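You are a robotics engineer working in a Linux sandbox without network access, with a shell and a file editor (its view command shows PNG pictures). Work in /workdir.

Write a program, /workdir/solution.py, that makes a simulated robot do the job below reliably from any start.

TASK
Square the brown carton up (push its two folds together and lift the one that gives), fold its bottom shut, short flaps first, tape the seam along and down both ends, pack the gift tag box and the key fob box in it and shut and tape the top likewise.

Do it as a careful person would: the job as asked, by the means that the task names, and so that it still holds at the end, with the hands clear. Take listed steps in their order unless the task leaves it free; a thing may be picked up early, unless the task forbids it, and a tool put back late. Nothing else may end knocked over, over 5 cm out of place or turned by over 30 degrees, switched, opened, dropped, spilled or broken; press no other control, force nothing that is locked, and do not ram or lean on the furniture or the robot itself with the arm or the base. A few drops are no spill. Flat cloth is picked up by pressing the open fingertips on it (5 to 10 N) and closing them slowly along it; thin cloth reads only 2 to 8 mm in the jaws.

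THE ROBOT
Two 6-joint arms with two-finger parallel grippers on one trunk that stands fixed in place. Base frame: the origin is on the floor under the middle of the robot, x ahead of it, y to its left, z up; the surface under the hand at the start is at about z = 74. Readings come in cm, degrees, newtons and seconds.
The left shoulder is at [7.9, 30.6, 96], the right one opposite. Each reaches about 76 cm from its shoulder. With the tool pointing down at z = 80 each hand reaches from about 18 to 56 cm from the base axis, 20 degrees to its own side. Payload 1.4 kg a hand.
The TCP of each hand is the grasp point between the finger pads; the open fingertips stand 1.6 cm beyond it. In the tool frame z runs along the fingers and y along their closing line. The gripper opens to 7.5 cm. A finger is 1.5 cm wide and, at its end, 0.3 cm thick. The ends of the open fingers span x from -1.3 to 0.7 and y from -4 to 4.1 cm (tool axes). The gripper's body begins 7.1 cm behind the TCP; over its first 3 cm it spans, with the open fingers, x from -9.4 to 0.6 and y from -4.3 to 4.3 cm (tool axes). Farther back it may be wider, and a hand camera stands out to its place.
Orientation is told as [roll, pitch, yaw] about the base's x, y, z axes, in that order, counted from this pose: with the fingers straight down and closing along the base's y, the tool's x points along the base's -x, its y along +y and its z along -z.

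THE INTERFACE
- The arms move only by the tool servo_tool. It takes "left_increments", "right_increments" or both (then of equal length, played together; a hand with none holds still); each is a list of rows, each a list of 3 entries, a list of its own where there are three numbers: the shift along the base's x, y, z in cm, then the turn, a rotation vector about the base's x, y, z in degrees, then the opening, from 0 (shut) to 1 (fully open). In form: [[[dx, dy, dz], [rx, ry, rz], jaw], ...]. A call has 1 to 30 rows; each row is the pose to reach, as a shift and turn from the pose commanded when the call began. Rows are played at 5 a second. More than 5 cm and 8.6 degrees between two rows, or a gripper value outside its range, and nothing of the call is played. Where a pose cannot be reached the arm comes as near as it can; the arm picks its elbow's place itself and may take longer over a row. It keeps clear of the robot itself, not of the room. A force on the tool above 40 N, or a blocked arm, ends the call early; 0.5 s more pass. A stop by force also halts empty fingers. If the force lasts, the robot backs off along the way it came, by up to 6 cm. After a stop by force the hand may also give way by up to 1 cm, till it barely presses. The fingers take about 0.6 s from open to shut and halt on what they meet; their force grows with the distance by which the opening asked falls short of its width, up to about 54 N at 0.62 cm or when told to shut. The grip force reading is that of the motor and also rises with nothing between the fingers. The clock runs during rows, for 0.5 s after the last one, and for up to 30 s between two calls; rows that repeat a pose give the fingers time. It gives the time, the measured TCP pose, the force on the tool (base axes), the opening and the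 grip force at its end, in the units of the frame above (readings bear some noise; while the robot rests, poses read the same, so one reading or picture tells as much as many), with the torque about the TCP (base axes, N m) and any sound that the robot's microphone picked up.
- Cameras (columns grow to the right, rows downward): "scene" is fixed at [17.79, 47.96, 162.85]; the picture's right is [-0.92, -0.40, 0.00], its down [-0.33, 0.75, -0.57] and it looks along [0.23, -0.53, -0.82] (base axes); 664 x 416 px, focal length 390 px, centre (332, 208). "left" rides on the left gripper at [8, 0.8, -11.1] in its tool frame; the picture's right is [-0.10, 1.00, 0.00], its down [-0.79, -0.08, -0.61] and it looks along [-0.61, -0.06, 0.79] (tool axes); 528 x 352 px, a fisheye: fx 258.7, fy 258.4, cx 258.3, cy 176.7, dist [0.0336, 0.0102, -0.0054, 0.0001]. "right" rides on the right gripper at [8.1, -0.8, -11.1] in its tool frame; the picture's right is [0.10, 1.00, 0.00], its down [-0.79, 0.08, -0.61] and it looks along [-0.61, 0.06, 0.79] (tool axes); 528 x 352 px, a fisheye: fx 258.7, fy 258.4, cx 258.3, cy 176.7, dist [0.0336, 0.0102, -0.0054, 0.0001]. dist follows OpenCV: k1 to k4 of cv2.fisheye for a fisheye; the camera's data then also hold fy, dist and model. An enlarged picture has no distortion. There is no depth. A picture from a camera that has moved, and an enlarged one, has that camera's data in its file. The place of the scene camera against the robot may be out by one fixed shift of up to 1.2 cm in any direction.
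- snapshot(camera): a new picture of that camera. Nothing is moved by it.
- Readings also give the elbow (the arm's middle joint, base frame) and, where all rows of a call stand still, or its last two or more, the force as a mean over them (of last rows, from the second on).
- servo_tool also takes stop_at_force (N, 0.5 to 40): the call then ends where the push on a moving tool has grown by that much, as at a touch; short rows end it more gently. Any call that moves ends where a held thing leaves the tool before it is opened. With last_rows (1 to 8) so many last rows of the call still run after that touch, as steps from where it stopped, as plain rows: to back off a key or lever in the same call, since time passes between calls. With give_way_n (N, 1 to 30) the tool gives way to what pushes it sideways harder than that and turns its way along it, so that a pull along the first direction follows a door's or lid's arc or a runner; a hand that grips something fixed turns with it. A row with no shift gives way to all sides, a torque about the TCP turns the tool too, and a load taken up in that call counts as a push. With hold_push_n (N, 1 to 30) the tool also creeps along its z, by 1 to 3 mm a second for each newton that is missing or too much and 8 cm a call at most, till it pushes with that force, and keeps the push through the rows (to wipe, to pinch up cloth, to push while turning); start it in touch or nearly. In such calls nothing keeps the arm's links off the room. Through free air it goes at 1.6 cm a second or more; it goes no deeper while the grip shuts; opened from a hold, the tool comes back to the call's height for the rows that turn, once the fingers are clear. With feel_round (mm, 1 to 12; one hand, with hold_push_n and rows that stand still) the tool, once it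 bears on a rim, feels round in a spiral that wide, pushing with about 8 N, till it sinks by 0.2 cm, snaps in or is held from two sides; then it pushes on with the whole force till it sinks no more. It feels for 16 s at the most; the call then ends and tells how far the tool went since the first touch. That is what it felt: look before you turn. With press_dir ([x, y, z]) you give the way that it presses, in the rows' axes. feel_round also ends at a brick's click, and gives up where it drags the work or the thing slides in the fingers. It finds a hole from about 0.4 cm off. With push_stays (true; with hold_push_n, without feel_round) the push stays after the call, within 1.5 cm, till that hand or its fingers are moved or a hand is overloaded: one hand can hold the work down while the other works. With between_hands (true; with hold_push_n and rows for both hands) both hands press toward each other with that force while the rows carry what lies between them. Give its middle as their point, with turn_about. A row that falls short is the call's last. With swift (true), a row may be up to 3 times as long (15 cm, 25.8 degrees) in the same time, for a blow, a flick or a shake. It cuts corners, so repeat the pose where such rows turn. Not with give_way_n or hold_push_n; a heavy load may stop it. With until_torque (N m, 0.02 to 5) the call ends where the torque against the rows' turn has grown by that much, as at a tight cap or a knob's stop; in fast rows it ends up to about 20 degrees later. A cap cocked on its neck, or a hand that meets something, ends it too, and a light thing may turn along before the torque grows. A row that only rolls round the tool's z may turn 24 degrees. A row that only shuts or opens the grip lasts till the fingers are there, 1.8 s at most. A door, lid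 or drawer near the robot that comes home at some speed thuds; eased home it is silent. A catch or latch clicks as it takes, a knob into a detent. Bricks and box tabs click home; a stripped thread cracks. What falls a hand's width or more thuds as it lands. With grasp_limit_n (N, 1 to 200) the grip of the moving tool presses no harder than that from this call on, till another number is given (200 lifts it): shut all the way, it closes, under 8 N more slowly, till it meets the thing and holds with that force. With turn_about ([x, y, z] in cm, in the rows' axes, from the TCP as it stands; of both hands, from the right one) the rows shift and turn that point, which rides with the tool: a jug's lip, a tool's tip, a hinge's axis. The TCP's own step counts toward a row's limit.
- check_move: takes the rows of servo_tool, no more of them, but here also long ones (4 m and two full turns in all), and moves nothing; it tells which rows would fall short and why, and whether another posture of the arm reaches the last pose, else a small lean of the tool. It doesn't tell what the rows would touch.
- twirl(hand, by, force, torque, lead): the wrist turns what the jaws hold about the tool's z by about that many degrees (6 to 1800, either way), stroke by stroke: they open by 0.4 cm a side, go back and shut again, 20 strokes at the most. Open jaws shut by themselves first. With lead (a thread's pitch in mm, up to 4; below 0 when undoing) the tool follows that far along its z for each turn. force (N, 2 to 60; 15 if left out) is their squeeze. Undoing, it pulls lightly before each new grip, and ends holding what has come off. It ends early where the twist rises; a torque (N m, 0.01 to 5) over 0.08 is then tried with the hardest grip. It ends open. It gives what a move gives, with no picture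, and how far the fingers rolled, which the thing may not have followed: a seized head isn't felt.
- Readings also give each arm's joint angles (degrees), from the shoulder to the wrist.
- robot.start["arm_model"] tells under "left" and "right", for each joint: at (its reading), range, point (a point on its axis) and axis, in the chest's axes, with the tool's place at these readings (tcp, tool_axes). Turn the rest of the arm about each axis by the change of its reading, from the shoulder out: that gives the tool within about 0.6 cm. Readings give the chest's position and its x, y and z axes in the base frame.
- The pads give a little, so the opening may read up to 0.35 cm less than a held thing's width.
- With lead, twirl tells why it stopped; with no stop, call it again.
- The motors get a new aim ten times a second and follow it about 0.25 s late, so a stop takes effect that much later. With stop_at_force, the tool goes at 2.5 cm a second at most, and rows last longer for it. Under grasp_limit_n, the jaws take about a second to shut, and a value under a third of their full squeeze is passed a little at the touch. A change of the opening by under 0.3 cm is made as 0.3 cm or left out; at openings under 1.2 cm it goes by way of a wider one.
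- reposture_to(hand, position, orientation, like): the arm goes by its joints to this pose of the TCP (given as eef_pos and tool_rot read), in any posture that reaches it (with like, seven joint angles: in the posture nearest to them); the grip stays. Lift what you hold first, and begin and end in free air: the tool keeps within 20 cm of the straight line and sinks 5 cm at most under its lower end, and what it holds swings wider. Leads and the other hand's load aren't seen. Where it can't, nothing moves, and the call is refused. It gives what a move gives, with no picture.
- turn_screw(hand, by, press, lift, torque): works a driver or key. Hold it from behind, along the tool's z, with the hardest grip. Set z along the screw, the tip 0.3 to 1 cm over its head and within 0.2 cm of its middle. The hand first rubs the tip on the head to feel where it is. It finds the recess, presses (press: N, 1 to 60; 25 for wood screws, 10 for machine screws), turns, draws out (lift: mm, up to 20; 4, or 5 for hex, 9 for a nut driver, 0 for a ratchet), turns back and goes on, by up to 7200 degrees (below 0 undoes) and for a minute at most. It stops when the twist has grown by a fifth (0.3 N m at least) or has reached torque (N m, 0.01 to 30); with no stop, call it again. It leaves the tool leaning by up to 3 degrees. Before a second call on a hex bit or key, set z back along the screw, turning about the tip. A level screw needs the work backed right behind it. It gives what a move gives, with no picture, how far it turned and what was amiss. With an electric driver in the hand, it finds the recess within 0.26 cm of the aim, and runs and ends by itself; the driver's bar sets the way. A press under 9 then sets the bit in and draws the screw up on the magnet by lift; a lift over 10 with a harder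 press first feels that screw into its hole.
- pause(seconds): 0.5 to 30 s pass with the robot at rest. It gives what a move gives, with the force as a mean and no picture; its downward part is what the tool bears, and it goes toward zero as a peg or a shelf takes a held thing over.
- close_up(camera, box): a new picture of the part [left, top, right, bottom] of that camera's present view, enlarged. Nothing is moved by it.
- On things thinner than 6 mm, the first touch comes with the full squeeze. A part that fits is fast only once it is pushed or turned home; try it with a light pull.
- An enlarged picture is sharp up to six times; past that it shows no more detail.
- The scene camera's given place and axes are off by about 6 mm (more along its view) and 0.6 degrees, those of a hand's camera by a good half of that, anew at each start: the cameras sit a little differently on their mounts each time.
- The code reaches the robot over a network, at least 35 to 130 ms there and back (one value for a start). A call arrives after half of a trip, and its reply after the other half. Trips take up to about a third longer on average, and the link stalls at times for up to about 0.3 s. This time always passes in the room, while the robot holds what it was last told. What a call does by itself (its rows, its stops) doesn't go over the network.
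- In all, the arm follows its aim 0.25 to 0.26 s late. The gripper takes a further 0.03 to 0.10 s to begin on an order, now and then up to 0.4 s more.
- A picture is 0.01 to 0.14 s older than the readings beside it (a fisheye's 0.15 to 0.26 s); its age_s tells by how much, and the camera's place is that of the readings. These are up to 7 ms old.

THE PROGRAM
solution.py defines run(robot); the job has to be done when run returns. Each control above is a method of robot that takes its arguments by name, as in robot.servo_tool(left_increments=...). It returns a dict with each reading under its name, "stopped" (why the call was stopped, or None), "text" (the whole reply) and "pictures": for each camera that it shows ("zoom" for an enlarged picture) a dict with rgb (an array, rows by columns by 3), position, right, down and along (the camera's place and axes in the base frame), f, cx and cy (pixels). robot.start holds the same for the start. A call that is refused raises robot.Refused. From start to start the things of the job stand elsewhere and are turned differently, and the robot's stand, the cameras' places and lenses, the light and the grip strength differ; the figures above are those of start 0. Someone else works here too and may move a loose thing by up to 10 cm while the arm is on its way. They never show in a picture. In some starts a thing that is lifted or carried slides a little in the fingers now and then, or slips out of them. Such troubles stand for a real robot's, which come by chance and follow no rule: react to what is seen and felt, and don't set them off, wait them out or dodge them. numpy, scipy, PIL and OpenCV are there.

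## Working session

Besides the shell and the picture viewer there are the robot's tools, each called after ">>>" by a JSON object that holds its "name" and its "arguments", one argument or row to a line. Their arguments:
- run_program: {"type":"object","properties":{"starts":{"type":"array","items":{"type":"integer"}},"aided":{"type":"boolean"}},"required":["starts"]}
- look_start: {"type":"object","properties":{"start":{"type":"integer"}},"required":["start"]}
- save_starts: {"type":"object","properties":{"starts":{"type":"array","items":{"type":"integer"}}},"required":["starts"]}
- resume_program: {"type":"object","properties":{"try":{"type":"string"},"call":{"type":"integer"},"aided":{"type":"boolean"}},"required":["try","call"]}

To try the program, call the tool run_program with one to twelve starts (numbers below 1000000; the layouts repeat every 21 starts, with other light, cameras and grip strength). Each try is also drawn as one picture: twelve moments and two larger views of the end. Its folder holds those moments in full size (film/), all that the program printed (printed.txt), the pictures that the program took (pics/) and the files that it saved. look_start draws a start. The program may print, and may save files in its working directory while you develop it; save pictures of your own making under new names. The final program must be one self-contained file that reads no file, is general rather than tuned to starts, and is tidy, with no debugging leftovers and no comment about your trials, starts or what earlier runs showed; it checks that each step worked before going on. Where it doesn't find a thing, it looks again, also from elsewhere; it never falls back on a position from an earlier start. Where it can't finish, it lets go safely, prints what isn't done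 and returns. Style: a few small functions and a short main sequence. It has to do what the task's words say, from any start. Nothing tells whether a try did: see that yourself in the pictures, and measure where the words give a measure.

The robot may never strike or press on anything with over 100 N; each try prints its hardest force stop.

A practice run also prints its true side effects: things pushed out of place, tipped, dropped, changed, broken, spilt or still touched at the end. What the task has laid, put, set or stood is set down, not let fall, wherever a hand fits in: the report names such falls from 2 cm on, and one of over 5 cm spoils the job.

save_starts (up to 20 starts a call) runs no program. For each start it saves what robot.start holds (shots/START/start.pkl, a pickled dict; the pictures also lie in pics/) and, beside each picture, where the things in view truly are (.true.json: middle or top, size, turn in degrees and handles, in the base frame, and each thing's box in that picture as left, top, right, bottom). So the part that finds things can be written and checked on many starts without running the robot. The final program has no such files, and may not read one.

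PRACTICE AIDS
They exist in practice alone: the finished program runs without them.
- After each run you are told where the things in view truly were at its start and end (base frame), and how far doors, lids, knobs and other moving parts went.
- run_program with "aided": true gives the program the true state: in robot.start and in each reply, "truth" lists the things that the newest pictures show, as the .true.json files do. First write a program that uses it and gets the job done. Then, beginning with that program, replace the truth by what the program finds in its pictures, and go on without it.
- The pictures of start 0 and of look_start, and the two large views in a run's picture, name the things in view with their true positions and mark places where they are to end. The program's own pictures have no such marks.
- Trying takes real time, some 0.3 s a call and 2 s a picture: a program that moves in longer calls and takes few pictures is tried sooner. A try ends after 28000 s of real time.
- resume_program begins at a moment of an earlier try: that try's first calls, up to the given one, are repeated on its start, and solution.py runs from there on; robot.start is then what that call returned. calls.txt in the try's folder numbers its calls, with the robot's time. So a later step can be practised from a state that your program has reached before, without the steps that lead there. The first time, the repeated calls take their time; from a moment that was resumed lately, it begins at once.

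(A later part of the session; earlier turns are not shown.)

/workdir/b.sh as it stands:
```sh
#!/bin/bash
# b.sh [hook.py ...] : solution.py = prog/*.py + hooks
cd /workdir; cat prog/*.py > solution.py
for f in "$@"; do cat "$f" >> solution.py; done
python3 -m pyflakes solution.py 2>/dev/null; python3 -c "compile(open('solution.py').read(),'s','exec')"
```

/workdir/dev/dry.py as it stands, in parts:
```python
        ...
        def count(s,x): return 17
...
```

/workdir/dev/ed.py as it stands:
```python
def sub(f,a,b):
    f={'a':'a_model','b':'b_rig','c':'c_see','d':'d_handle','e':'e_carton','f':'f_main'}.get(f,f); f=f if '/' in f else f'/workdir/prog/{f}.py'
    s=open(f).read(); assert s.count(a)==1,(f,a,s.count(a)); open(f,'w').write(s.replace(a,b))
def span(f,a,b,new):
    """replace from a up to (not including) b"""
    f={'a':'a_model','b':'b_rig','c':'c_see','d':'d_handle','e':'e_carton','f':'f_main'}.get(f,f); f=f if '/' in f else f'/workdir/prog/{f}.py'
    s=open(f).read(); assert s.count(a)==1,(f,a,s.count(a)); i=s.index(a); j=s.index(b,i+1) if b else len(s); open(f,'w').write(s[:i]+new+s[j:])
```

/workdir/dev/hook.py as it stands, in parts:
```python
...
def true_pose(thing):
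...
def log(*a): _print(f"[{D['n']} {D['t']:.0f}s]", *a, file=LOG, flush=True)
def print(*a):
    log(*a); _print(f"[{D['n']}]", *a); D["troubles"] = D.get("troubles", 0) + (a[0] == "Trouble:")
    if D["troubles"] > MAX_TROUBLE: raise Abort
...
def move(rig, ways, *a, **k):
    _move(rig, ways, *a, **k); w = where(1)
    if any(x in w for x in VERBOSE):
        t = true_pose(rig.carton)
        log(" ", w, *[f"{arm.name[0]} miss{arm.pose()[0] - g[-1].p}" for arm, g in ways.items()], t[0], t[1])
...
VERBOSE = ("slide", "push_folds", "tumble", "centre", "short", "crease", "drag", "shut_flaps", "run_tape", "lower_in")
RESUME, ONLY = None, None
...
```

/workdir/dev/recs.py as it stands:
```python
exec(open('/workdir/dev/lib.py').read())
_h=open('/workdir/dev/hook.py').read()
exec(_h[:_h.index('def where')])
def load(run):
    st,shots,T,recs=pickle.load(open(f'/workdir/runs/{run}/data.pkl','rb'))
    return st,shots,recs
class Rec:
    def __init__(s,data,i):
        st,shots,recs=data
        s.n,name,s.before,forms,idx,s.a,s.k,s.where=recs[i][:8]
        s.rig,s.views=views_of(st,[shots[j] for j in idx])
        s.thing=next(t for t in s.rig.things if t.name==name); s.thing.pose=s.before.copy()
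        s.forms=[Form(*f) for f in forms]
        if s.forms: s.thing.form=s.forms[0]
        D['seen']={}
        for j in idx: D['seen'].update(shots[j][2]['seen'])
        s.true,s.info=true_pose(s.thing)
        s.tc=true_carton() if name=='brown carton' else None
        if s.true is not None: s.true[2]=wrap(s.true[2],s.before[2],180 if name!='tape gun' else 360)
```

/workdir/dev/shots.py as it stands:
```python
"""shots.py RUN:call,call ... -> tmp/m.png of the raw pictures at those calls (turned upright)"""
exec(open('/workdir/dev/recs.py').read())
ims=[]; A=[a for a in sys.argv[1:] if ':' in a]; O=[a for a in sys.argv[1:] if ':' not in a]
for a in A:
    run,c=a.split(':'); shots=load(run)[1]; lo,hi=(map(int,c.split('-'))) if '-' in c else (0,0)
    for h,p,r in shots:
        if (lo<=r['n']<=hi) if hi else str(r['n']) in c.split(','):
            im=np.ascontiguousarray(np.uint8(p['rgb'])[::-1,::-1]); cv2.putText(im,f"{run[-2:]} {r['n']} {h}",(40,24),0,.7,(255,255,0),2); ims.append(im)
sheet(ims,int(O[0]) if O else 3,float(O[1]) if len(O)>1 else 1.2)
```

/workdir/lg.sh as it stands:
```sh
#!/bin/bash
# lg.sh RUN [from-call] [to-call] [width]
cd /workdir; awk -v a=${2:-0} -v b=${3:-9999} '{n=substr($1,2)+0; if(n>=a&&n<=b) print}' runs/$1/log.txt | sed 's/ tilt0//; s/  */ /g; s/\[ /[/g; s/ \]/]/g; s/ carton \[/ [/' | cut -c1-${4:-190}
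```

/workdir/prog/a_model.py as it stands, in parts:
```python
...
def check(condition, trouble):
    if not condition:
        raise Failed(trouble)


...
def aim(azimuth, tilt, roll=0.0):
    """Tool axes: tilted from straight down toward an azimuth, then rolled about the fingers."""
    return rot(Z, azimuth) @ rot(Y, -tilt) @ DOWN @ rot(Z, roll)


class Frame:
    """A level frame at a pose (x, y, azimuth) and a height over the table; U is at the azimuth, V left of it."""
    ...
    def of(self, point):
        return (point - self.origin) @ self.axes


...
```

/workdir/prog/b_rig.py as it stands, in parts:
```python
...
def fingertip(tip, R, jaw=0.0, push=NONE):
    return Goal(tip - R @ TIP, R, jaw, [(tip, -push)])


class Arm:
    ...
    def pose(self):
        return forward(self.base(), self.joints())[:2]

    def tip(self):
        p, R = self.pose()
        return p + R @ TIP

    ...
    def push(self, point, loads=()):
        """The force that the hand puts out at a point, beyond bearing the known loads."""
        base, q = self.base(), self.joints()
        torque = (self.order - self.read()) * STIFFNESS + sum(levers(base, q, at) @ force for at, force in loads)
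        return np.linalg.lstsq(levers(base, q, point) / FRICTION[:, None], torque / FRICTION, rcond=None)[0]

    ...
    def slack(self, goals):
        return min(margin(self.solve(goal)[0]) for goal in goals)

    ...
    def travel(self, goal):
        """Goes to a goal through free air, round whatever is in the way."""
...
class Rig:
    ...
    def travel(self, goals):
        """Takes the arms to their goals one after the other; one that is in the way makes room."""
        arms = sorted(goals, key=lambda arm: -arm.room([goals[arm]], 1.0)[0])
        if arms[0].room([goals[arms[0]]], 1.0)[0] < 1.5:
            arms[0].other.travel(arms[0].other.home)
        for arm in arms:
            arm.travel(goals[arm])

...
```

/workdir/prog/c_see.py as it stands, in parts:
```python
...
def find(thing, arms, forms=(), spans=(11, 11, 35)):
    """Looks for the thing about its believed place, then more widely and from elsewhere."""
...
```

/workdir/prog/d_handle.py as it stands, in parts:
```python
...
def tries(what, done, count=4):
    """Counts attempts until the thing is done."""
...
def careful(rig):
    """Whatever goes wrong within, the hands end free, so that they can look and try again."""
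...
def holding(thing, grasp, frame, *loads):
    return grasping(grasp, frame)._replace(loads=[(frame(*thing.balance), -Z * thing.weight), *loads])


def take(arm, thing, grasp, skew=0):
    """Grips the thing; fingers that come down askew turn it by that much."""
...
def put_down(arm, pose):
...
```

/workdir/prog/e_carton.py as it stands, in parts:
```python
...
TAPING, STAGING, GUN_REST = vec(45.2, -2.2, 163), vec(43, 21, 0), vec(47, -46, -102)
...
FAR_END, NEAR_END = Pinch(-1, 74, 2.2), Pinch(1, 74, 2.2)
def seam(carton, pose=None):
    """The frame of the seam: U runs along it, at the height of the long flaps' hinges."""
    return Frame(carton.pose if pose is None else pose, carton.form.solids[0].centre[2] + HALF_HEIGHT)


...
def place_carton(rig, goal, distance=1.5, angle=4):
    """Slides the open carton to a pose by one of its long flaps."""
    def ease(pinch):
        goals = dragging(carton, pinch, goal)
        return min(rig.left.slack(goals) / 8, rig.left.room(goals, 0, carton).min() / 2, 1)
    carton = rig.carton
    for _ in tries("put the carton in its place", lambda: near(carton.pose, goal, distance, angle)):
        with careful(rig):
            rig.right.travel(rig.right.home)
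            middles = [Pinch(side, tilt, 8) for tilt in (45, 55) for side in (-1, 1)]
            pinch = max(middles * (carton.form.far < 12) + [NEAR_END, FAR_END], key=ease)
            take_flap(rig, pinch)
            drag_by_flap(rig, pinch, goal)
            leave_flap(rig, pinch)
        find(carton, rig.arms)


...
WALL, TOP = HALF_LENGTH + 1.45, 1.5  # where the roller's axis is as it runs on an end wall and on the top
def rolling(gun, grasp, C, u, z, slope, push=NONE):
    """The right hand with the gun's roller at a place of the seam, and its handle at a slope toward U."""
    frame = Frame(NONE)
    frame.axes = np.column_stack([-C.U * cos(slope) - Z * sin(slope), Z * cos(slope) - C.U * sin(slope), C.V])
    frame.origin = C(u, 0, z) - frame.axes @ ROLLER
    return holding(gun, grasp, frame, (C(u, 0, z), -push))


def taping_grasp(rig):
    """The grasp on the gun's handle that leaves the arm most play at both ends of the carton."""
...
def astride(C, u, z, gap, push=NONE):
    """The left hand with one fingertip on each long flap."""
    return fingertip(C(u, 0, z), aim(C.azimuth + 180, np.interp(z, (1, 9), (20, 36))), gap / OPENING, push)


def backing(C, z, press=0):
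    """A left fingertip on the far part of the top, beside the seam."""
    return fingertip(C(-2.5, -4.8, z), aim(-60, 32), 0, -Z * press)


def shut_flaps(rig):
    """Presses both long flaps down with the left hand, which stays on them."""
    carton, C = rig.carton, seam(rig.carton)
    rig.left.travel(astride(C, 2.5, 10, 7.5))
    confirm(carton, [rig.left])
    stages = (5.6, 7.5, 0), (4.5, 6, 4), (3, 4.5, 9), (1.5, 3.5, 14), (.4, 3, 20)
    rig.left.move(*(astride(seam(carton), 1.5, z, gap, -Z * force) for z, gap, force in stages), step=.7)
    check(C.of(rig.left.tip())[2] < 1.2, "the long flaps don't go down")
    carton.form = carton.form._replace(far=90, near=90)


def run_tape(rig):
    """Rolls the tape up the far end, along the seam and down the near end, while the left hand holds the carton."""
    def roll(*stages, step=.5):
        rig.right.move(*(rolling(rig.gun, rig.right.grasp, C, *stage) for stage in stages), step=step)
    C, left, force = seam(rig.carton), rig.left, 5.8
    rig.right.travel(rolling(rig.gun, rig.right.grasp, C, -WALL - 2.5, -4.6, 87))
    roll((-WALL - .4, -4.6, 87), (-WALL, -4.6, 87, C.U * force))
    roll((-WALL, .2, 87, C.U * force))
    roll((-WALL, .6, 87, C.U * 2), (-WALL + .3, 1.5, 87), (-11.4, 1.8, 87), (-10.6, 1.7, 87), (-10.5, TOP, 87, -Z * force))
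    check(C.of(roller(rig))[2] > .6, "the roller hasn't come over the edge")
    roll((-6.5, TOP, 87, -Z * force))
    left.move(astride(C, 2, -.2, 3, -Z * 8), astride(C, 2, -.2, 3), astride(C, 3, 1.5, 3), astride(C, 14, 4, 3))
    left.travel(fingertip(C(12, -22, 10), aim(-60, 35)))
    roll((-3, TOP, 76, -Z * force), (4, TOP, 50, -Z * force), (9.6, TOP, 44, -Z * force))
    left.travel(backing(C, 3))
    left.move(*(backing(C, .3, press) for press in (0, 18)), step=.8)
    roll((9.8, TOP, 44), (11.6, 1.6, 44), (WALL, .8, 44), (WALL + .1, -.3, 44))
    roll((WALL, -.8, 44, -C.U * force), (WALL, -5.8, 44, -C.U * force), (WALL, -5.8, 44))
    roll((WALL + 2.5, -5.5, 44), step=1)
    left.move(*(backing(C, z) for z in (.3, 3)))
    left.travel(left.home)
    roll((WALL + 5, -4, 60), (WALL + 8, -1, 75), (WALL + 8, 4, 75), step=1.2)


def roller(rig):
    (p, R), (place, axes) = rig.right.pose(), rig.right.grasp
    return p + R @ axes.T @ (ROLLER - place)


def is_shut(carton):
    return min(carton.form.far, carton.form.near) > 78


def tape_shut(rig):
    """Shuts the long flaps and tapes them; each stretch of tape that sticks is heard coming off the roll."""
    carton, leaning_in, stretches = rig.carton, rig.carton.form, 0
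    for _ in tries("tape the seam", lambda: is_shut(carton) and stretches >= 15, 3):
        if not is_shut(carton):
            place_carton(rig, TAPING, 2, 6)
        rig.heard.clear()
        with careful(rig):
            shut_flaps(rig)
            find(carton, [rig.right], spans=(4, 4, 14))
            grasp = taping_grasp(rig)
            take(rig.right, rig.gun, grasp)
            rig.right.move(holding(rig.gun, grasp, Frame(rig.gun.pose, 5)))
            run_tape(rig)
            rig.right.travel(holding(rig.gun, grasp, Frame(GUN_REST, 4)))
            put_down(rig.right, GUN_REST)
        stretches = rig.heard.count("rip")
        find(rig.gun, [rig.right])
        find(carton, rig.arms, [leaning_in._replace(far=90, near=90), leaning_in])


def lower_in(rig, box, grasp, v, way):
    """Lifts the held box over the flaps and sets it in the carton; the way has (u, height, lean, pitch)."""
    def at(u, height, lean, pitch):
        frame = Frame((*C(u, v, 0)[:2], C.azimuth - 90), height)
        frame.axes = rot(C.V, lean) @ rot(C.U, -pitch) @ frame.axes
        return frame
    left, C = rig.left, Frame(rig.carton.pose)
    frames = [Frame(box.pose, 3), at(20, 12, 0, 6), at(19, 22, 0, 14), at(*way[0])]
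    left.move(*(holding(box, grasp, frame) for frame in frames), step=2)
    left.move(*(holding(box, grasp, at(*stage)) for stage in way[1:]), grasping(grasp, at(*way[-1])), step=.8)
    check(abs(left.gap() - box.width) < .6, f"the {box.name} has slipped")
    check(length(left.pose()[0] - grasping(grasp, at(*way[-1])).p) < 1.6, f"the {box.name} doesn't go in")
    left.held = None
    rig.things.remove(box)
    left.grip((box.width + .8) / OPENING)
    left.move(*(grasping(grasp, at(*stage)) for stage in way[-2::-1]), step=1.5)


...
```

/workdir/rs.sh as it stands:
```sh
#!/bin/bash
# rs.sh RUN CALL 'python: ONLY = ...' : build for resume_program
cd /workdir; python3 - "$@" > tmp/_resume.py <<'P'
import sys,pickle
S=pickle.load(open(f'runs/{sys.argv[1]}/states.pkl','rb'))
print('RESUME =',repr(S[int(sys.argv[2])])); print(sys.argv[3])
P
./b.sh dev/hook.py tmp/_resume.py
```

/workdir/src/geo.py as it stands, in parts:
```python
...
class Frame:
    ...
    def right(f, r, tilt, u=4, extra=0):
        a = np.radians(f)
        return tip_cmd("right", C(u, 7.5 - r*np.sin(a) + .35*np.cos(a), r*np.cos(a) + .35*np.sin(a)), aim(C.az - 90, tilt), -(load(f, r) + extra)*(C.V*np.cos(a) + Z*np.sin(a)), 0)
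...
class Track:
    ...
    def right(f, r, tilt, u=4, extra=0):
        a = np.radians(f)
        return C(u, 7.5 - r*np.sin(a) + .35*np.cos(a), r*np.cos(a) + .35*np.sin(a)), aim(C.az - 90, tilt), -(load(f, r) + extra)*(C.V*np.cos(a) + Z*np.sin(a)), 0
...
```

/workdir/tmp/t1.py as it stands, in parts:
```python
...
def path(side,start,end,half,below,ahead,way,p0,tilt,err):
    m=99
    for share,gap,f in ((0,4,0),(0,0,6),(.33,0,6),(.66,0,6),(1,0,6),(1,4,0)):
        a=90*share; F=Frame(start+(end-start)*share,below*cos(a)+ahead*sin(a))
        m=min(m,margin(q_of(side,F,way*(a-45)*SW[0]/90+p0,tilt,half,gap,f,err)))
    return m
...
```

View /workdir/tmp/m.png

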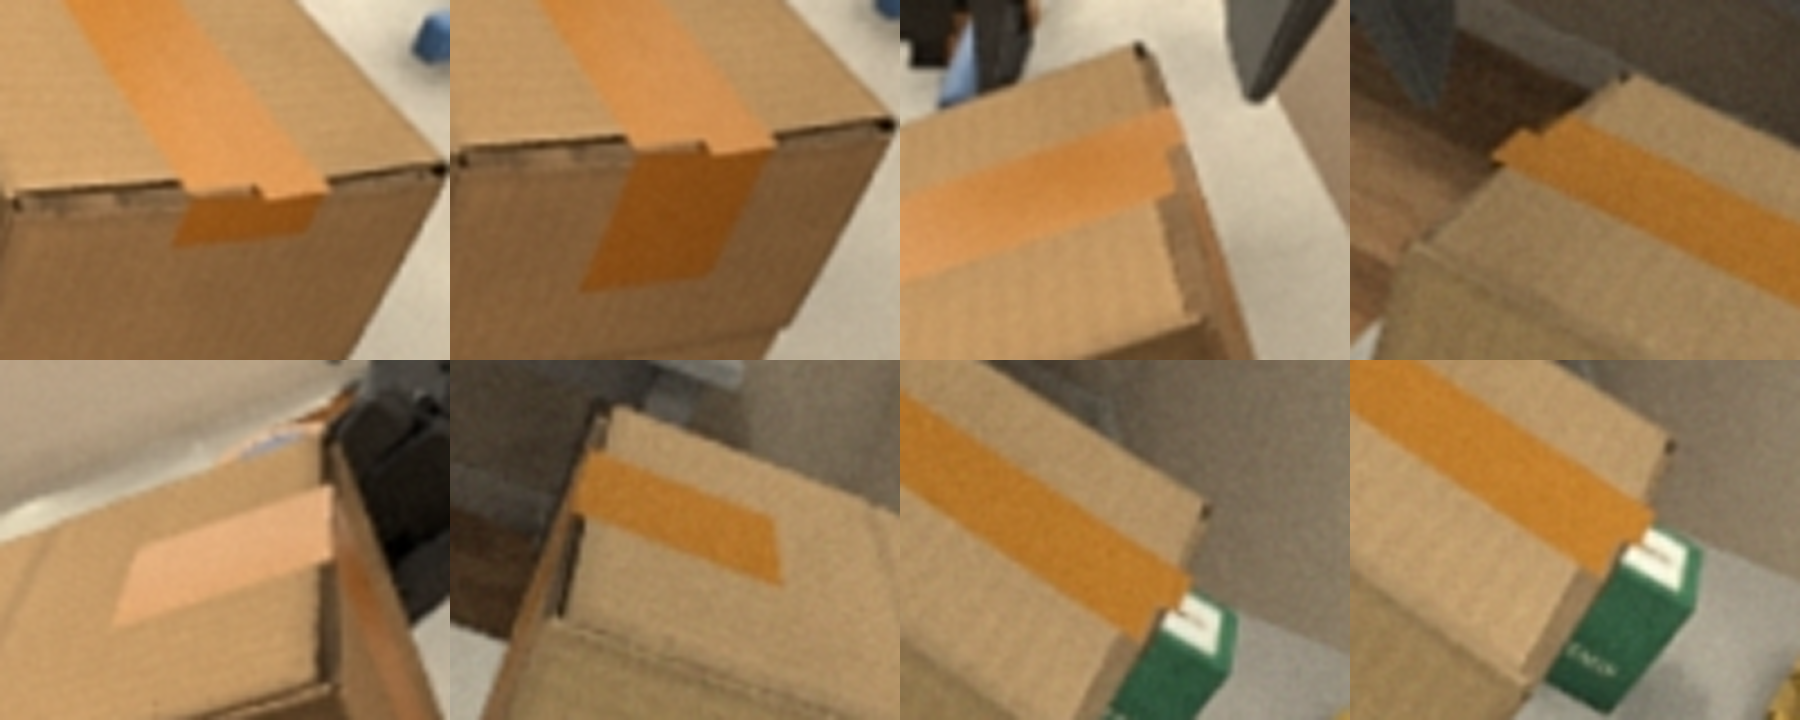

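```bash
cd /workdir; cat > tmp/e1.py <<'E'
import sys; sys.path.insert(0,'/workdir/dev')
from ed import *
sub('e',"pinch = max(middles * (carton.form.far < 12) + [NEAR_END, FAR_END], key=ease)","pinch = max([*(middles if carton.form.far < 12 else ()), NEAR_END, FAR_END], key=ease)")
span('e','def run_tape(rig):','def roller(rig):','''def roll(rig, *stages, step=.5):
    """Leads the gun's roller through stages and tells how often tape was heard coming off the roll."""
    rig.heard.clear()
    rig.right.move(*(rolling(rig.gun, rig.right.grasp, seam(rig.carton), *stage) for stage in stages), step=step)
    return rig.heard.count("rip")


def run_tape(rig):
    """Rolls the tape up the far end, along the seam and down the near end, while the left hand holds the carton."""
    C, left = seam(rig.carton), rig.left
    inward, down, outward = C.U * 6, -Z * 6.5, -C.U * 7
    rig.right.travel(rolling(rig.gun, rig.right.grasp, C, -WALL - 2.5, -4.8, 87))
    far = roll(rig, (-WALL - .4, -4.8, 87), (-WALL, -4.8, 87, inward), (-WALL, 0, 87, inward))
    top = roll(rig, (-WALL, .5, 87, inward / 3), (-WALL, 1.5, 87), (-11.4, 2, 87), (-10, 1.7, 87), (-9.9, TOP, 87, down))
    check(C.of(roller(rig))[2] > .6, "the roller hasn't come over the far edge")
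    top += roll(rig, (-6.5, TOP, 87, down))
    left.move(astride(C, 2, -.2, 3, -Z * 8), astride(C, 2, -.2, 3), astride(C, 3, 1.5, 3), astride(C, 14, 4, 3))
    left.travel(fingertip(C(12, -22, 10), aim(-60, 35)))
    top += roll(rig, (-3, TOP, 76, down), (4, TOP, 50, down), (9.6, TOP, 44, down))
    left.travel(backing(C, 3))
    left.move(*(backing(C, .3, press) for press in (0, 20)), step=.8)
    roll(rig, (9.8, TOP, 44), (11.8, 1.7, 44), (WALL + .6, .8, 44), (WALL + .8, -.4, 44), (WALL + .5, -1.5, 44))
    near = roll(rig, (WALL, -1.5, 44, outward))
    for z in (-2.5,-3.5,-4.5,-5.8):
        near += roll(rig, (WALL, z, 44, outward))
    roll(rig, (WALL, -5.8, 44), (WALL + 2.5, -5.5, 44), step=.8)
    left.move(*(backing(C, z) for z in (.3, 3)))
    left.travel(left.home)
    roll(rig, (WALL + 5, -4, 60), (WALL + 8, -1, 75), (WALL + 8, 4, 75), step=1.2)
    print(far, top, near)
    return far >= 2 and top >= 9 and near >= 2


''')
span('e','def tape_shut(rig):','def lower_in(','''def tape_shut(rig):
    """Shuts the long flaps and tapes them."""
    carton, leaning_in, taped = rig.carton, rig.carton.form, False
    for _ in tries("tape the seam", lambda: is_shut(carton) and taped, 3):
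        if not is_shut(carton):
            place_carton(rig, TAPING, 2, 6)
        with careful(rig):
            shut_flaps(rig)
            find(carton, [rig.right], spans=(4, 4, 14))
            grasp = taping_grasp(rig)
            take(rig.right, rig.gun, grasp)
            rig.right.move(holding(rig.gun, grasp, Frame(rig.gun.pose, 5)))
            taped = run_tape(rig)
            rig.right.travel(holding(rig.gun, grasp, Frame(GUN_REST, 4)))
            put_down(rig.right, GUN_REST)
        find(rig.gun, [rig.right])
        find(carton, rig.arms, [leaning_in._replace(far=90, near=90), leaning_in])


''')
sub('/workdir/dev/hook.py','''    if any(x in w for x in VERBOSE):
''','''    if w == "run_tape" and rig.right in ways:
        C, a = seam(rig.carton), rig.right; p, R = a.pose(); G = R @ a.grasp[1].T; r = roller(rig)
        log("  roller", C.of(r), "push", a.push(r, [(p + G @ (rig.gun.balance - a.grasp[0]), -Z * rig.gun.weight)]) @ C.axes, "axis", np.degrees(G[:, 2] @ C.axes)[::2], "slope %.0f" % np.degrees(np.arctan2(-G[2, 0], -G[:, 0] @ C.U)), "slack %.0f" % a.slack(ways[a]), true_pose(rig.carton)[0], true_pose(rig.carton)[1][:14])
    elif any(x in w for x in VERBOSE):
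''')
E
python3 tmp/e1.py; ./rs.sh 089_start8 341 'ONLY=[("tape",tape_shut)]'; sed -n 338,346p runs/089_start8/calls.txt
```

```text
338 620.0 s snapshot
339 621.3 s servo_tool
340 622.4 s pause
341 622.5 s snapshot
342 624.7 s servo_tool
343 625.8 s pause
344 625.9 s snapshot
345 632.7 s servo_tool
346 633.6 s servo_tool
```

>>> {"name": "resume_program", "arguments": {
  "try": "089_start8",
  "call": 341,
  "aided": true
}}

```text
start 8: the program ran to its end; ended at 797 s after 74 calls; force stops 0; side effects: none; picture: runs/090_start8/film.png
truly, at the start (base frame, cm): brown carton middle [55.9, -33.8, 74.2], turned -107.0 degrees; gift tag box middle [62.0, -7.2, 77.7], turned -52.0 degrees; brown carton inside top [51.6, -32.5, 81.8], turned -107.0 degrees; key fob box middle [50.9, 6.1, 77.0], turned 172.0 degrees; brown carton front bottom flap middle [47.4, -31.2, 74.2], turned to 0.0 degrees (shut 90.0, open 0.0); brown carton left bottom flap middle [48.8, -27.9, 74.8], turned to 0.0 degrees (shut 90.0, open 0.0); brown carton back bottom flap middle [43.0, -45.5, 75.1], turned to 0.0 degrees (shut 90.0, open 0.0); brown carton right bottom flap middle [42.3, -49.0, 74.4], turned to -0.0 degrees (shut 90.0, open 0.0); brown carton left wall middle [56.9, -30.5, 74.8], turned to 2.0 degrees (shut 90.0, open 0.0); brown carton back wall middle [51.4, -48.1, 75.1], turned to 178.0 degrees (shut 90.0, open 0.0); brown carton left top flap middle [65.0, -33.0, 74.8], turned to 0.0 degrees (shut 90.0, open 0.0); brown carton front top flap middle [64.4, -36.4, 74.2], turned to 0.0 degrees (shut 90.0, open 0.0); brown carton back top flap middle [59.9, -50.8, 75.1], turned to 0.0 degrees (shut 90.0, open 0.0)
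truly, at the end (base frame, cm): brown carton middle [39.8, -8.0, 86.6], turned -18.0 degrees; gift tag box middle [60.9, 12.3, 77.7], turned -103.0 degrees; brown carton inside top [42.2, -0.7, 91.1], turned -18.0 degrees; key fob box middle [60.6, 21.3, 77.0], turned -103.0 degrees; brown carton front bottom flap middle [40.6, -5.5, 94.5], turned to 42.6 degrees (shut 90.0, open 0.0); brown carton left bottom flap middle [35.5, 1.4, 90.6], turned to 101.6 degrees (shut 90.0, open 0.0); brown carton back bottom flap middle [44.4, 3.8, 94.4], turned to 45.7 degrees (shut 90.0, open 0.0); brown carton left wall middle [32.0, 2.7, 86.6], turned to 87.4 degrees (shut 90.0, open 0.0); brown carton back wall middle [45.3, 6.4, 86.6], turned to 92.6 degrees (shut 90.0, open 0.0); brown carton right bottom flap middle [49.7, -3.0, 90.5], turned to 101.8 degrees (shut 90.0, open 0.0); brown carton left top flap middle [32.0, 2.7, 78.2], turned to 1.2 degrees (shut 90.0, open 0.0); brown carton front top flap middle [39.8, -7.9, 77.8], turned to 1.0 degrees (shut 90.0, open 0.0); brown carton right wall middle [53.2, -4.4, 86.6], turned to 87.4 degrees (shut 90.0, open 0.0); brown carton back top flap middle [45.3, 6.3, 77.8], turned to 0.9 degrees (shut 90.0, open 0.0)
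truly, parts that move: brown carton front bottom flap turns from 90 (shut) to 0 (open) degrees: 0 at the start, -0.5 to 79.3 on the way, 42.6 at the end; brown carton left bottom flap turns from 90 (shut) to 0 (open) degrees: 0 at the start, 0 to 167.2 on the way, 101.6 at the end; brown carton back bottom flap turns from 90 (shut) to 0 (open) degrees: 0 at the start, -3 to 81.2 on the way, 45.7 at the end; brown carton right bottom flap turns from 90 (shut) to 0 (open) degrees: -0 at the start, -0 to 167.7 on the way, 101.8 at the end; brown carton left wall turns from 90 (shut) to 0 (open) degrees: 2 at the start, 2 to 135 on the way, 87.4 at the end; brown carton back wall turns from 90 (shut) to 0 (open) degrees: 178 at the start, 45 to 178 on the way, 92.6 at the end; brown carton left top flap turns from 90 (shut) to 0 (open) degrees: 0 at the start, 0 to 2.8 on the way, 1.2 at the end; brown carton front top flap turns from 90 (shut) to 0 (open) degrees: 0 at the start, -0.8 to 1.8 on the way, 1 at the end
[358] Trouble: the roller hasn't come over the far edge
[389] Trouble: the roller hasn't come over the far edge
[398] Trouble: left hand out of reach, approached as far as the arm can: row 5 (row 5: joint 4 at its end (1 is at the shoulder); short by 1.2 cm and 2.0 degrees)
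[415] Not done: tape
```

```bash
cd /workdir; ./lg.sh 090_start8 0 9999 200
```

```text
[341 0s] ===== tape
[344 624s] confirm<shut_flaps #0 152/0.89 d0.3 st88,48,44,97 [44.7 -1.5 161.4] err [-0.2 0.2 0.] z86.6 th87 FB43 RB102 BB46 LB102
[345 631s] shut_flaps l miss[-16.1 9. -5.6] [44.9 -1.7 -18.6] z86.6 th87 FB43 RB102 BB46 LB102
[348 633s] find<tape_shut #1 90/0.54 d0.8 st89,90,90,97 [45.4 -1.2 159.8] err [0.5 0.5 -1.6] z86.6 th87 FB43 RB102 BB46 LB102
[351 639s] confirm<take #2 102/0.89 d0.1 gun [46.9 -45.2 -102.4] err [0. -0.4 0.6] 
[356 659s] roller [-10.2 0.5 -0.3] push [4.6 -1.2 -0.6] axis [-0.5 1.] slope 91 slack 26 [43.2 -0.9 -18.7] z86.6 th
[358 666s] roller [-10.8 1.7 -1.8] push [1.5 -0.2 -1.1] axis [2.6 3.8] slope 88 slack 28 [43.5 -1.2 -18.7] z86.6 th
[358 666s] Trouble: the roller hasn't come over the far edge
[366 683s] find<tape_shut #3 82/0.87 d0.3 gun [46.7 -45.4 -101.5] err [0. -0.5 0.5] 
[372 690s] find<tape_shut #4 246/0.75 d1.8 st88,57,44,97 [43.6 -1.3 160.] err [0.2 0.1 0.5] z86.6 th87 FB43 RB102 BB46 LB102
[375 695s] confirm<shut_flaps #5 143/0.86 d0.1 st88,49,44,97 [43.5 -1.2 159.7] err [0.1 0.2 0.1] z86.6 th87 FB43 RB102 BB46 LB102
[376 702s] shut_flaps l miss[-16. 8.9 -5.2] [43.4 -1.4 -20.5] z86.6 th87 FB43 RB102 BB46 LB102
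[379 704s] find<tape_shut #6 96/0.52 d3.0 st89,91,90,98 [44.7 1.5 160.4] err [1.3 2.9 0.8] z86.6 th87 FB43 RB102 BB46 LB102
[382 710s] confirm<take #7 96/0.86 d0.0 gun [46.7 -45.4 -101.5] err [0. -0.5 0.5] 
[387 732s] roller [-10.6 0.4 -0.7] push [4.7 -0.4 0.] axis [-0.5 1.1] slope 91 slack 28 [42.1 -0.5 -18.8] z86.6 th
[389 740s] roller [-11.3 1.5 -1.8] push [1.9 0.2 -1.1] axis [3.1 3.6] slope 88 slack 32 [42.4 -0.8 -18.4] z86.6 th
[389 740s] Trouble: the roller hasn't come over the far edge
[397 757s] find<tape_shut #8 83/0.88 d0.2 gun [46.6 -45.4 -100.6] err [0.1 -0.4 0.4] 
[398 759s] travel<survey left hand out of reach, approached as far as the arm can: row 5 (row 5: joint 4 at its end (1 is at the shoulder); short by 1.2 cm and 2.0 degrees)
[398 759s] Trouble: left hand out of reach, approached as far as the arm can: row 5 (row 5: joint 4 at its end (1 is at the shoulder); short by 1.2 cm and 2.0 degrees)
[405 773s] confirm<take #9 83/0.99 d0.7 gun [46.4 -44.7 -100.7] err [-0.1 0.3 0.3] 
[413 791s] relocate<tidy_up #10 80/0.96 d0.3 gun [46.8 -64.5 -20.2] err [-0.5 -0.5 0.8] 
[415 797s] Not done: tape
```

```bash
cd /workdir; cat > rs.sh <<'E'
#!/bin/bash
# rs.sh RUN CALL 'python: ONLY = ...' : build for resume_program
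cd /workdir; python3 - "$@" > tmp/_resume.py <<'P'
import sys,pickle
S=pickle.load(open(f'runs/{sys.argv[1]}/states.pkl','rb')); n=int(sys.argv[2])
a,b=pickle.loads(S[n-1]),pickle.loads(S.get(n,S[n-1])); b['n']=n
b['arms']=[(y[0],x[1],x[2],x[3],*y[4:]) for x,y in zip(a['arms'],b['arms'])]
print('RESUME =',repr(pickle.dumps(b))); print(sys.argv[3])
P
./b.sh dev/hook.py tmp/_resume.py
E
cat > tmp/e1.py <<'E'
import sys; sys.path.insert(0,'/workdir/dev')
from ed import *
sub('e','''    check(C.of(rig.left.tip())[2] < 1.2, "the long flaps don't go down")
    carton.form = carton.form._replace(far=90, near=90)
''','''    find(carton, [rig.right], forms, spans=(4, 4, 14))
    check(is_shut(carton) and abs(C.of(rig.left.tip())[2]) < 1.2, "the long flaps don't go down")
''')
sub('e','def shut_flaps(rig):','def shut_flaps(rig, forms):')
sub('e','''    carton, leaning_in, taped = rig.carton, rig.carton.form, False
''','''    carton, taped = rig.carton, False
    forms = [carton.form._replace(far=90, near=90), carton.form]
''')
sub('e','''            shut_flaps(rig)
            find(carton, [rig.right], spans=(4, 4, 14))
''','''            shut_flaps(rig, forms)
''')
sub('e','find(carton, rig.arms, [leaning_in._replace(far=90, near=90), leaning_in])','find(carton, rig.arms, forms)')
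sub('e','min(carton.form.far, carton.form.near) > 78','min(carton.form.far, carton.form.near) > 70')
E
python3 tmp/e1.py; ./rs.sh 089_start8 341 'ONLY=[("tape",tape_shut)]
tidy_up=lambda rig:0'
```

```text
(no output)
```

>>> {"name": "resume_program", "arguments": {
  "try": "089_start8",
  "call": 341,
  "aided": true
}}

```text
start 8: the program ran to its end; ended at 710 s after 56 calls; force stops 0; side effects: none; picture: runs/091_start8/film.png
truly, at the start (base frame, cm): brown carton middle [55.9, -33.8, 74.2], turned -107.0 degrees; gift tag box middle [62.0, -7.2, 77.7], turned -52.0 degrees; brown carton inside top [51.6, -32.5, 81.8], turned -107.0 degrees; key fob box middle [50.9, 6.1, 77.0], turned 172.0 degrees; brown carton front bottom flap middle [47.4, -31.2, 74.2], turned to 0.0 degrees (shut 90.0, open 0.0); brown carton left bottom flap middle [48.8, -27.9, 74.8], turned to 0.0 degrees (shut 90.0, open 0.0); brown carton back bottom flap middle [43.0, -45.5, 75.1], turned to 0.0 degrees (shut 90.0, open 0.0); brown carton right bottom flap middle [42.3, -49.0, 74.4], turned to -0.0 degrees (shut 90.0, open 0.0); brown carton left wall middle [56.9, -30.5, 74.8], turned to 2.0 degrees (shut 90.0, open 0.0); brown carton back wall middle [51.4, -48.1, 75.1], turned to 178.0 degrees (shut 90.0, open 0.0); brown carton left top flap middle [65.0, -33.0, 74.8], turned to 0.0 degrees (shut 90.0, open 0.0); brown carton front top flap middle [64.4, -36.4, 74.2], turned to 0.0 degrees (shut 90.0, open 0.0); brown carton back top flap middle [59.9, -50.8, 75.1], turned to 0.0 degrees (shut 90.0, open 0.0)
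truly, at the end (base frame, cm): brown carton middle [42.8, -8.1, 86.6], turned -19.0 degrees; gift tag box middle [60.9, 12.3, 77.7], turned -103.0 degrees; brown carton inside top [45.3, -0.8, 91.1], turned -19.0 degrees; key fob box middle [60.6, 21.3, 77.0], turned -103.0 degrees; brown carton left bottom flap middle [38.4, 1.4, 90.6], turned to 101.6 degrees (shut 90.0, open 0.0); brown carton back bottom flap middle [47.3, 3.4, 94.0], turned to 53.4 degrees (shut 90.0, open 0.0); brown carton front bottom flap middle [43.8, -5.2, 94.0], turned to 53.4 degrees (shut 90.0, open 0.0); brown carton left wall middle [35.0, 2.7, 86.6], turned to 87.7 degrees (shut 90.0, open 0.0); brown carton back wall middle [48.3, 6.3, 86.6], turned to 92.3 degrees (shut 90.0, open 0.0); brown carton right bottom flap middle [52.6, -3.2, 90.6], turned to 101.6 degrees (shut 90.0, open 0.0); brown carton left top flap middle [35.0, 2.7, 78.2], turned to 1.2 degrees (shut 90.0, open 0.0); brown carton right wall middle [56.1, -4.5, 86.6], turned to 87.7 degrees (shut 90.0, open 0.0); brown carton back top flap middle [48.3, 6.3, 77.8], turned to 0.4 degrees (shut 90.0, open 0.0); brown carton front top flap middle [42.8, -8.0, 77.8], turned to 1.1 degrees (shut 90.0, open 0.0); brown carton right top flap middle [56.1, -4.5, 78.2], turned to 0.0 degrees (shut 90.0, open 0.0)
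truly, parts that move: brown carton front bottom flap turns from 90 (shut) to 0 (open) degrees: 0 at the start, 0 to 90.6 on the way, 53.4 at the end; brown carton left bottom flap turns from 90 (shut) to 0 (open) degrees: 0 at the start, 0 to 101.7 on the way, 101.6 at the end; brown carton back bottom flap turns from 90 (shut) to 0 (open) degrees: 0 at the start, 0 to 90.6 on the way, 53.4 at the end; brown carton right bottom flap turns from 90 (shut) to 0 (open) degrees: -0 at the start, -0 to 101.9 on the way, 101.6 at the end; brown carton left wall turns from 90 (shut) to 0 (open) degrees: 2 at the start, 2 to 87.7 on the way, 87.7 at the end; brown carton back wall turns from 90 (shut) to 0 (open) degrees: 178 at the start, 92.3 to 178 on the way, 92.3 at the end; brown carton left top flap turns from 90 (shut) to 0 (open) degrees: 0 at the start, 0 to 1.2 on the way, 1.2 at the end; brown carton front top flap turns from 90 (shut) to 0 (open) degrees: 0 at the start, 0 to 3.5 on the way, 1.1 at the end
[348] Trouble: the long flaps don't go down
[366] Trouble: the long flaps don't go down
[384] Trouble: the long flaps don't go down
[395] Trouble: it didn't work to tape the seam
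[397] Not done: tape
```

```bash
cd /workdir; ./lg.sh 091_start8 0 9999 200
```

```text
[341 0s] ===== tape
[344 625s] confirm<shut_flaps #0 131/0.84 d0.3 st88,48,44,101 [45.2 -1.4 161.4] err [0.2 0.3 0.1] z86.6 th87 FB43 RB102 BB46 LB102
[345 632s] shut_flaps l miss[-0.6 0.3 -0.3] [45. -1.5 -18.5] z86.6 th87 FB91 RB102 BB91 LB102
[348 634s] find<shut_flaps #1 110/0.90 d0.0 st88,62,52,97 [45.2 -1.4 161.1] err [0.2 0.2 -0.4] z86.6 th87 FB91 RB102 BB91 LB102
[348 634s] Trouble: the long flaps don't go down
[353 643s] find<tape_shut #2 64/0.93 d0.5 gun [46.5 -45.3 -101.7] err [-0.4 -0.5 1.3] 
[359 650s] find<tape_shut #3 339/0.91 d0.4 st88,63,55,98 [44.8 -1.4 160.5] err [-0.1 0.1 -0.8] z86.6 th87 FB53 RB102 BB53 LB102
[362 653s] confirm<shut_flaps #4 108/0.82 d0.3 st88,55,54,102 [45. -1.4 161.1] err [0.1 0.1 -0.1] z86.6 th87 FB53 RB102 BB53 LB102
[363 660s] shut_flaps l miss[-0.7 0.5 -0.3] [44.9 -1.5 -18.7] z86.6 th87 FB91 RB102 BB91 LB102
[366 662s] find<shut_flaps #5 111/0.83 d0.1 st89,62,46,97 [45.1 -1.4 160.7] err [0.2 0.2 -0.6] z86.6 th87 FB91 RB102 BB91 LB102
[366 662s] Trouble: the long flaps don't go down
[371 670s] find<tape_shut #6 63/0.91 d0.0 gun [46.5 -45.2 -101.8] err [-0.4 -0.4 1.2] 
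[377 677s] find<tape_shut #7 343/0.93 d1.0 st88,63,55,100 [44.1 -1.1 160.5] err [-0.1 0.1 -0.6] z86.6 th87 FB53 RB102 BB53 LB102
[380 680s] confirm<shut_flaps #8 110/0.80 d0.2 st88,56,55,102 [44.3 -1.1 161.1] err [0.1 0.2 -0.] z86.6 th87 FB53 RB102 BB53 LB102
[381 687s] shut_flaps l miss[-0.7 0.6 -0.3] [44.2 -1.2 -19.1] z86.6 th87 FB91 RB102 BB91 LB102
[384 689s] find<shut_flaps #9 138/0.86 d0.3 st89,63,48,98 [44.1 -0.9 159.3] err [-0.1 0.3 -1.6] z86.6 th87 FB91 RB102 BB91 LB102
[384 689s] Trouble: the long flaps don't go down
[389 698s] find<tape_shut #10 63/0.91 d0.0 gun [46.5 -45.2 -101.8] err [-0.4 -0.4 1.2] 
[395 707s] find<tape_shut #11 306/0.90 d1.4 st88,62,55,97 [45.5 -0.8 160.7] err [-0. 0.1 -0.5] z86.6 th88 FB53 RB102 BB53 LB102
[395 707s] Trouble: it didn't work to tape the seam
[397 710s] Not done: tape
```

```bash
cd /workdir; cat > tmp/e1.py <<'E'
import sys; sys.path.insert(0,'/workdir/dev')
from ed import *
sub('e','''    find(carton, [rig.right], forms, spans=(4, 4, 14))
    check(is_shut(carton) and abs(C.of(rig.left.tip())[2]) < 1.2, "the long flaps don't go down")
''','''    check(abs(C.of(rig.left.tip())[2]) < 1.2, "the long flaps don't go down")
    find(carton, [rig.right], [carton.form._replace(far=90, near=90)], spans=(4, 4, 14))
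''')
sub('e','def shut_flaps(rig, forms):','def shut_flaps(rig):')
sub('e','''            shut_flaps(rig, forms)
''','''            shut_flaps(rig)
''')
sub('e','min(carton.form.far, carton.form.near) > 70','min(carton.form.far, carton.form.near) > 75')
E
python3 tmp/e1.py; ./rs.sh 089_start8 341 'ONLY=[("tape",tape_shut)]
tidy_up=lambda rig:0
MAX_TROUBLE=0'
```

```text
(no output)
```

>>> {"name": "resume_program", "arguments": {
  "try": "089_start8",
  "call": 341,
  "aided": true
}}

```text
start 8: the program ran to its end; ended at 746 s after 48 calls; force stops 0; side effects: none; picture: runs/092_start8/film.png
truly, at the start (base frame, cm): brown carton middle [55.9, -33.8, 74.2], turned -107.0 degrees; gift tag box middle [62.0, -7.2, 77.7], turned -52.0 degrees; brown carton inside top [51.6, -32.5, 81.8], turned -107.0 degrees; key fob box middle [50.9, 6.1, 77.0], turned 172.0 degrees; brown carton front bottom flap middle [47.4, -31.2, 74.2], turned to 0.0 degrees (shut 90.0, open 0.0); brown carton left bottom flap middle [48.8, -27.9, 74.8], turned to 0.0 degrees (shut 90.0, open 0.0); brown carton back bottom flap middle [43.0, -45.5, 75.1], turned to 0.0 degrees (shut 90.0, open 0.0); brown carton right bottom flap middle [42.3, -49.0, 74.4], turned to -0.0 degrees (shut 90.0, open 0.0); brown carton left wall middle [56.9, -30.5, 74.8], turned to 2.0 degrees (shut 90.0, open 0.0); brown carton back wall middle [51.4, -48.1, 75.1], turned to 178.0 degrees (shut 90.0, open 0.0); brown carton left top flap middle [65.0, -33.0, 74.8], turned to 0.0 degrees (shut 90.0, open 0.0); brown carton front top flap middle [64.4, -36.4, 74.2], turned to 0.0 degrees (shut 90.0, open 0.0); brown carton back top flap middle [59.9, -50.8, 75.1], turned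 to 0.0 degrees (shut 90.0, open 0.0)
truly, at the end (base frame, cm): brown carton middle [42.2, -8.8, 86.6], turned -19.0 degrees; gift tag box middle [60.9, 12.3, 77.7], turned -103.0 degrees; brown carton inside top [44.6, -1.5, 91.1], turned -19.0 degrees; key fob box middle [60.6, 21.3, 77.0], turned -103.0 degrees; brown carton front bottom flap middle [43.4, -5.2, 91.7], turned to 90.4 degrees (shut 90.0, open 0.0); brown carton right bottom flap middle [52.0, -3.8, 90.5], turned to 101.8 degrees (shut 90.0, open 0.0); brown carton left bottom flap middle [37.8, 0.6, 90.6], turned to 101.6 degrees (shut 90.0, open 0.0); brown carton back bottom flap middle [46.5, 2.0, 91.7], turned to 90.6 degrees (shut 90.0, open 0.0); brown carton right wall middle [55.5, -5.2, 86.6], turned to 87.4 degrees (shut 90.0, open 0.0); brown carton left wall middle [34.3, 2.0, 86.6], turned to 87.4 degrees (shut 90.0, open 0.0); brown carton front top flap middle [42.2, -8.7, 77.8], turned to 0.7 degrees (shut 90.0, open 0.0); brown carton back wall middle [47.7, 5.6, 86.6], turned to 92.6 degrees (shut 90.0, open 0.0); brown carton right top flap middle [55.5, -5.2, 78.2], turned to 0.0 degrees (shut 90.0, open 0.0); brown carton left top flap middle [34.4, 1.9, 78.2], turned to 1.1 degrees (shut 90.0, open 0.0); brown carton back top flap middle [47.7, 5.5, 77.8], turned to 1.7 degrees (shut 90.0, open 0.0)
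truly, parts that move: brown carton front bottom flap turns from 90 (shut) to 0 (open) degrees: 0 at the start, 0 to 90.6 on the way, 90.4 at the end; brown carton left bottom flap turns from 90 (shut) to 0 (open) degrees: 0 at the start, 0 to 101.6 on the way, 101.6 at the end; brown carton back bottom flap turns from 90 (shut) to 0 (open) degrees: 0 at the start, 0 to 90.6 on the way, 90.6 at the end; brown carton right bottom flap turns from 90 (shut) to 0 (open) degrees: -0 at the start, -0 to 101.9 on the way, 101.8 at the end; brown carton left wall turns from 90 (shut) to 0 (open) degrees: 2 at the start, 2 to 87.4 on the way, 87.4 at the end; brown carton back wall turns from 90 (shut) to 0 (open) degrees: 178 at the start, 92.6 to 178 on the way, 92.6 at the end; brown carton left top flap turns from 90 (shut) to 0 (open) degrees: 0 at the start, 0 to 1.2 on the way, 1.1 at the end; brown carton front top flap turns from 90 (shut) to 0 (open) degrees: 0 at the start, 0 to 1 on the way, 0.7 at the end
[376] 3 10 3
[389] Done.
```

```bash
cd /workdir; ./lg.sh 092_start8 0 9999 200
```

```text
[341 0s] ===== tape
[344 625s] confirm<shut_flaps #0 131/0.84 d0.3 st88,48,44,101 [45.2 -1.4 161.4] err [0.2 0.3 0.1] z86.6 th87 FB43 RB102 BB46 LB102
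[345 632s] shut_flaps l miss[-0.6 0.3 -0.3] [44.9 -1.5 -18.6] z86.6 th87 FB91 RB102 BB91 LB102
[348 634s] find<shut_flaps #1 112/0.86 d0.1 st88,91,76,101 [45.1 -1.3 161.2] err [0.2 0.2 -0.2] z86.6 th87 FB91 RB102 BB91 LB102
[351 639s] confirm<take #2 102/0.89 d0.1 gun [47. -45.3 -102.4] err [0.1 -0.5 0.6] 
[356 659s] run_tape<tape_shut heard: rip, rip, rip
[356 659s] roller [-11.7 0.2 0.2] push [5.3 -0.8 -1.3] axis [0.2 -0.] slope 89 slack 25 [44.9 -1.5 -18.6] z86.6 th
[358 666s] roller [-9.9 0.2 1.] push [0.1 0.1 -5.8] axis [0.1 0.5] slope 88 slack 27 [44.9 -1.6 -18.6] z86.6 th
[359 668s] run_tape<tape_shut heard: rip
[359 668s] roller [-7.4 0.3 1.] push [0.6 -0.2 -5.6] axis [0.8 0.5] slope 86 slack 36 [44.9 -1.6 -18.6] z86.6 th
[360 674s] run_tape l miss[0. -0. -0.2] [44.9 -1.6 -18.6] z86.6 th87 FB91 RB102 BB91 LB102
[362 682s] run_tape<tape_shut heard: rip, rip, rip, rip
[363 689s] run_tape<tape_shut heard: rip, rip, rip, rip
[364 690s] run_tape<tape_shut heard: rip
[364 690s] roller [9.4 0.5 1.1] push [-0.2 -0.4 -6.4] axis [0.6 0.7] slope 44 slack 38 [44.9 -1.6 -18.6] z86.6 th
[366 697s] run_tape l miss[-0.4 0.3 -0.3] [44.9 -1.6 -18.6] z86.6 th87 FB90 RB102 BB91 LB102
[367 703s] run_tape<tape_shut heard: rip
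[367 703s] roller [13. -0. -1.4] push [-0.3 -0.3 -0.2] axis [-0. -0.] slope 44 slack 35 [44.9 -1.6 -18.6] z86.6 th
[368 706s] run_tape<tape_shut heard: rip
[368 706s] roller [11.5 0.6 -1.1] push [-7. -1.2 -1.] axis [1.6 0.3] slope 43 slack 34 [44.9 -1.6 -18.6] z86.6 th
[369 707s] run_tape<tape_shut heard: rip
[369 707s] roller [11.5 0.4 -1.6] push [-7.6 -1.9 -1.7] axis [1.6 -0.4] slope 43 slack 33 [44.9 -1.6 -18.6] z86.6 th
[370 708s] roller [11.5 0.3 -2.6] push [-7.2 -1.2 -1.3] axis [1.5 -0.6] slope 43 slack 31 [44.9 -1.6 -18.6] z86.6 th
[371 709s] run_tape<tape_shut heard: rip
[371 709s] roller [11.5 0.2 -3.5] push [-7.4 -1.4 -1.5] axis [1.4 -0.7] slope 43 slack 29 [44.9 -1.6 -18.6] z86.6 th
[372 711s] roller [11.6 0.1 -5.] push [-7. -0.9 -1.1] axis [1.4 -0.6] slope 43 slack 27 [44.9 -1.6 -18.5] z86.6 th
[373 713s] roller [15. 0. -5.6] push [0.4 0.5 0.7] axis [-0.2 0.2] slope 44 slack 27 [44.9 -1.6 -18.5] z86.6 th
[374 717s] run_tape l miss[0.1 0.1 0.2] [44.9 -1.6 -18.6] z86.6 th87 FB90 RB102 BB91 LB102
[376 723s] run_tape<tape_shut heard: snap
[376 723s] roller [20.5 -0.1 4.3] push [0. 0.2 -0.2] axis [-0.1 -0.7] slope 75 slack 38 [44.9 -1.6 -18.5] z86.6 th
[376 723s] 3 10 3
[383 739s] find<tape_shut #3 82/0.88 d0.2 gun [46.8 -46.1 -101.5] err [0. -0.5 0.5] 
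[389 746s] find<tape_shut #4 291/0.80 d0.4 st88,89,88,97 [45.1 -1.7 161.4] err [0.2 -0.1 0.] z86.6 th87 FB90 RB102 BB91 LB102
[389 746s] Done.
```

```bash
cd /workdir; python3 dev/shots.py 092_start8:383-389 3 1.1; ./lg.sh 089_start8 213 262 150
```

```text
[213 376s] confirm<centre #21 255/0.62 d0.3 ly90,0,0,0 [40.1 -2.7 -89.5] err [-0. 0. 1.6] z81.9 th89 
[214 382s] centre l miss[-0. 0. 0.] r miss[-0.1 0. 0.1] [40.4 -4.3 -89.7] z81.8 th84 
[220 389s] find<turn_to #22 223/0.66 d3.2 ly84,0,0,0 [40.3 -4.2 -89.4] err [-0. 0.1 0.3] z81.8 th84 
[226 398s] confirm<centre #23 269/0.65 d0.1 ly86,0,0,0 [40.4 -4.3 -88.] err [0. -0. 1.8] z81.8 th84 
[227 405s] centre l miss[-0.1 0.1 -0.2] r miss[-0.1 -0. 0.1] [40.4 -4.5 -89.5] z81.8 th84 
[233 411s] find<turn_to #24 234/0.68 d3.1 ly83,0,0,0 [40.4 -4.4 -89.4] err [-0. 0.1 0.1] z81.8 th84 
[239 420s] confirm<centre #25 266/0.63 d0.1 ly84,0,0,0 [40.4 -4.5 -87.8] err [0. -0. 1.8] z81.8 th84 
[240 427s] centre l miss[-0.2 -0.1 -0.3] r miss[-0.1 -0. 0.] [40.3 -4.6 -90.] z81.8 th83 
[246 433s] find<turn_to #26 227/0.68 d3.2 ly83,0,0,0 [40.4 -4.5 -89.9] err [0. 0.1 0.1] z81.8 th83 
[252 442s] confirm<centre #27 266/0.64 d0.1 ly84,0,0,0 [40.4 -4.6 -88.3] err [0. 0. 1.7] z81.8 th83 
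[253 449s] centre l miss[-0.2 -0. -0.2] r miss[-0.1 0. 0.1] [41.2 -4.5 -88.4] z81.6 th74 
[259 455s] find<turn_to #28 238/0.70 d2.4 ly74,0,0,0 [41.2 -4.3 -88.3] err [-0. 0.1 0.1] z81.6 th74 
```

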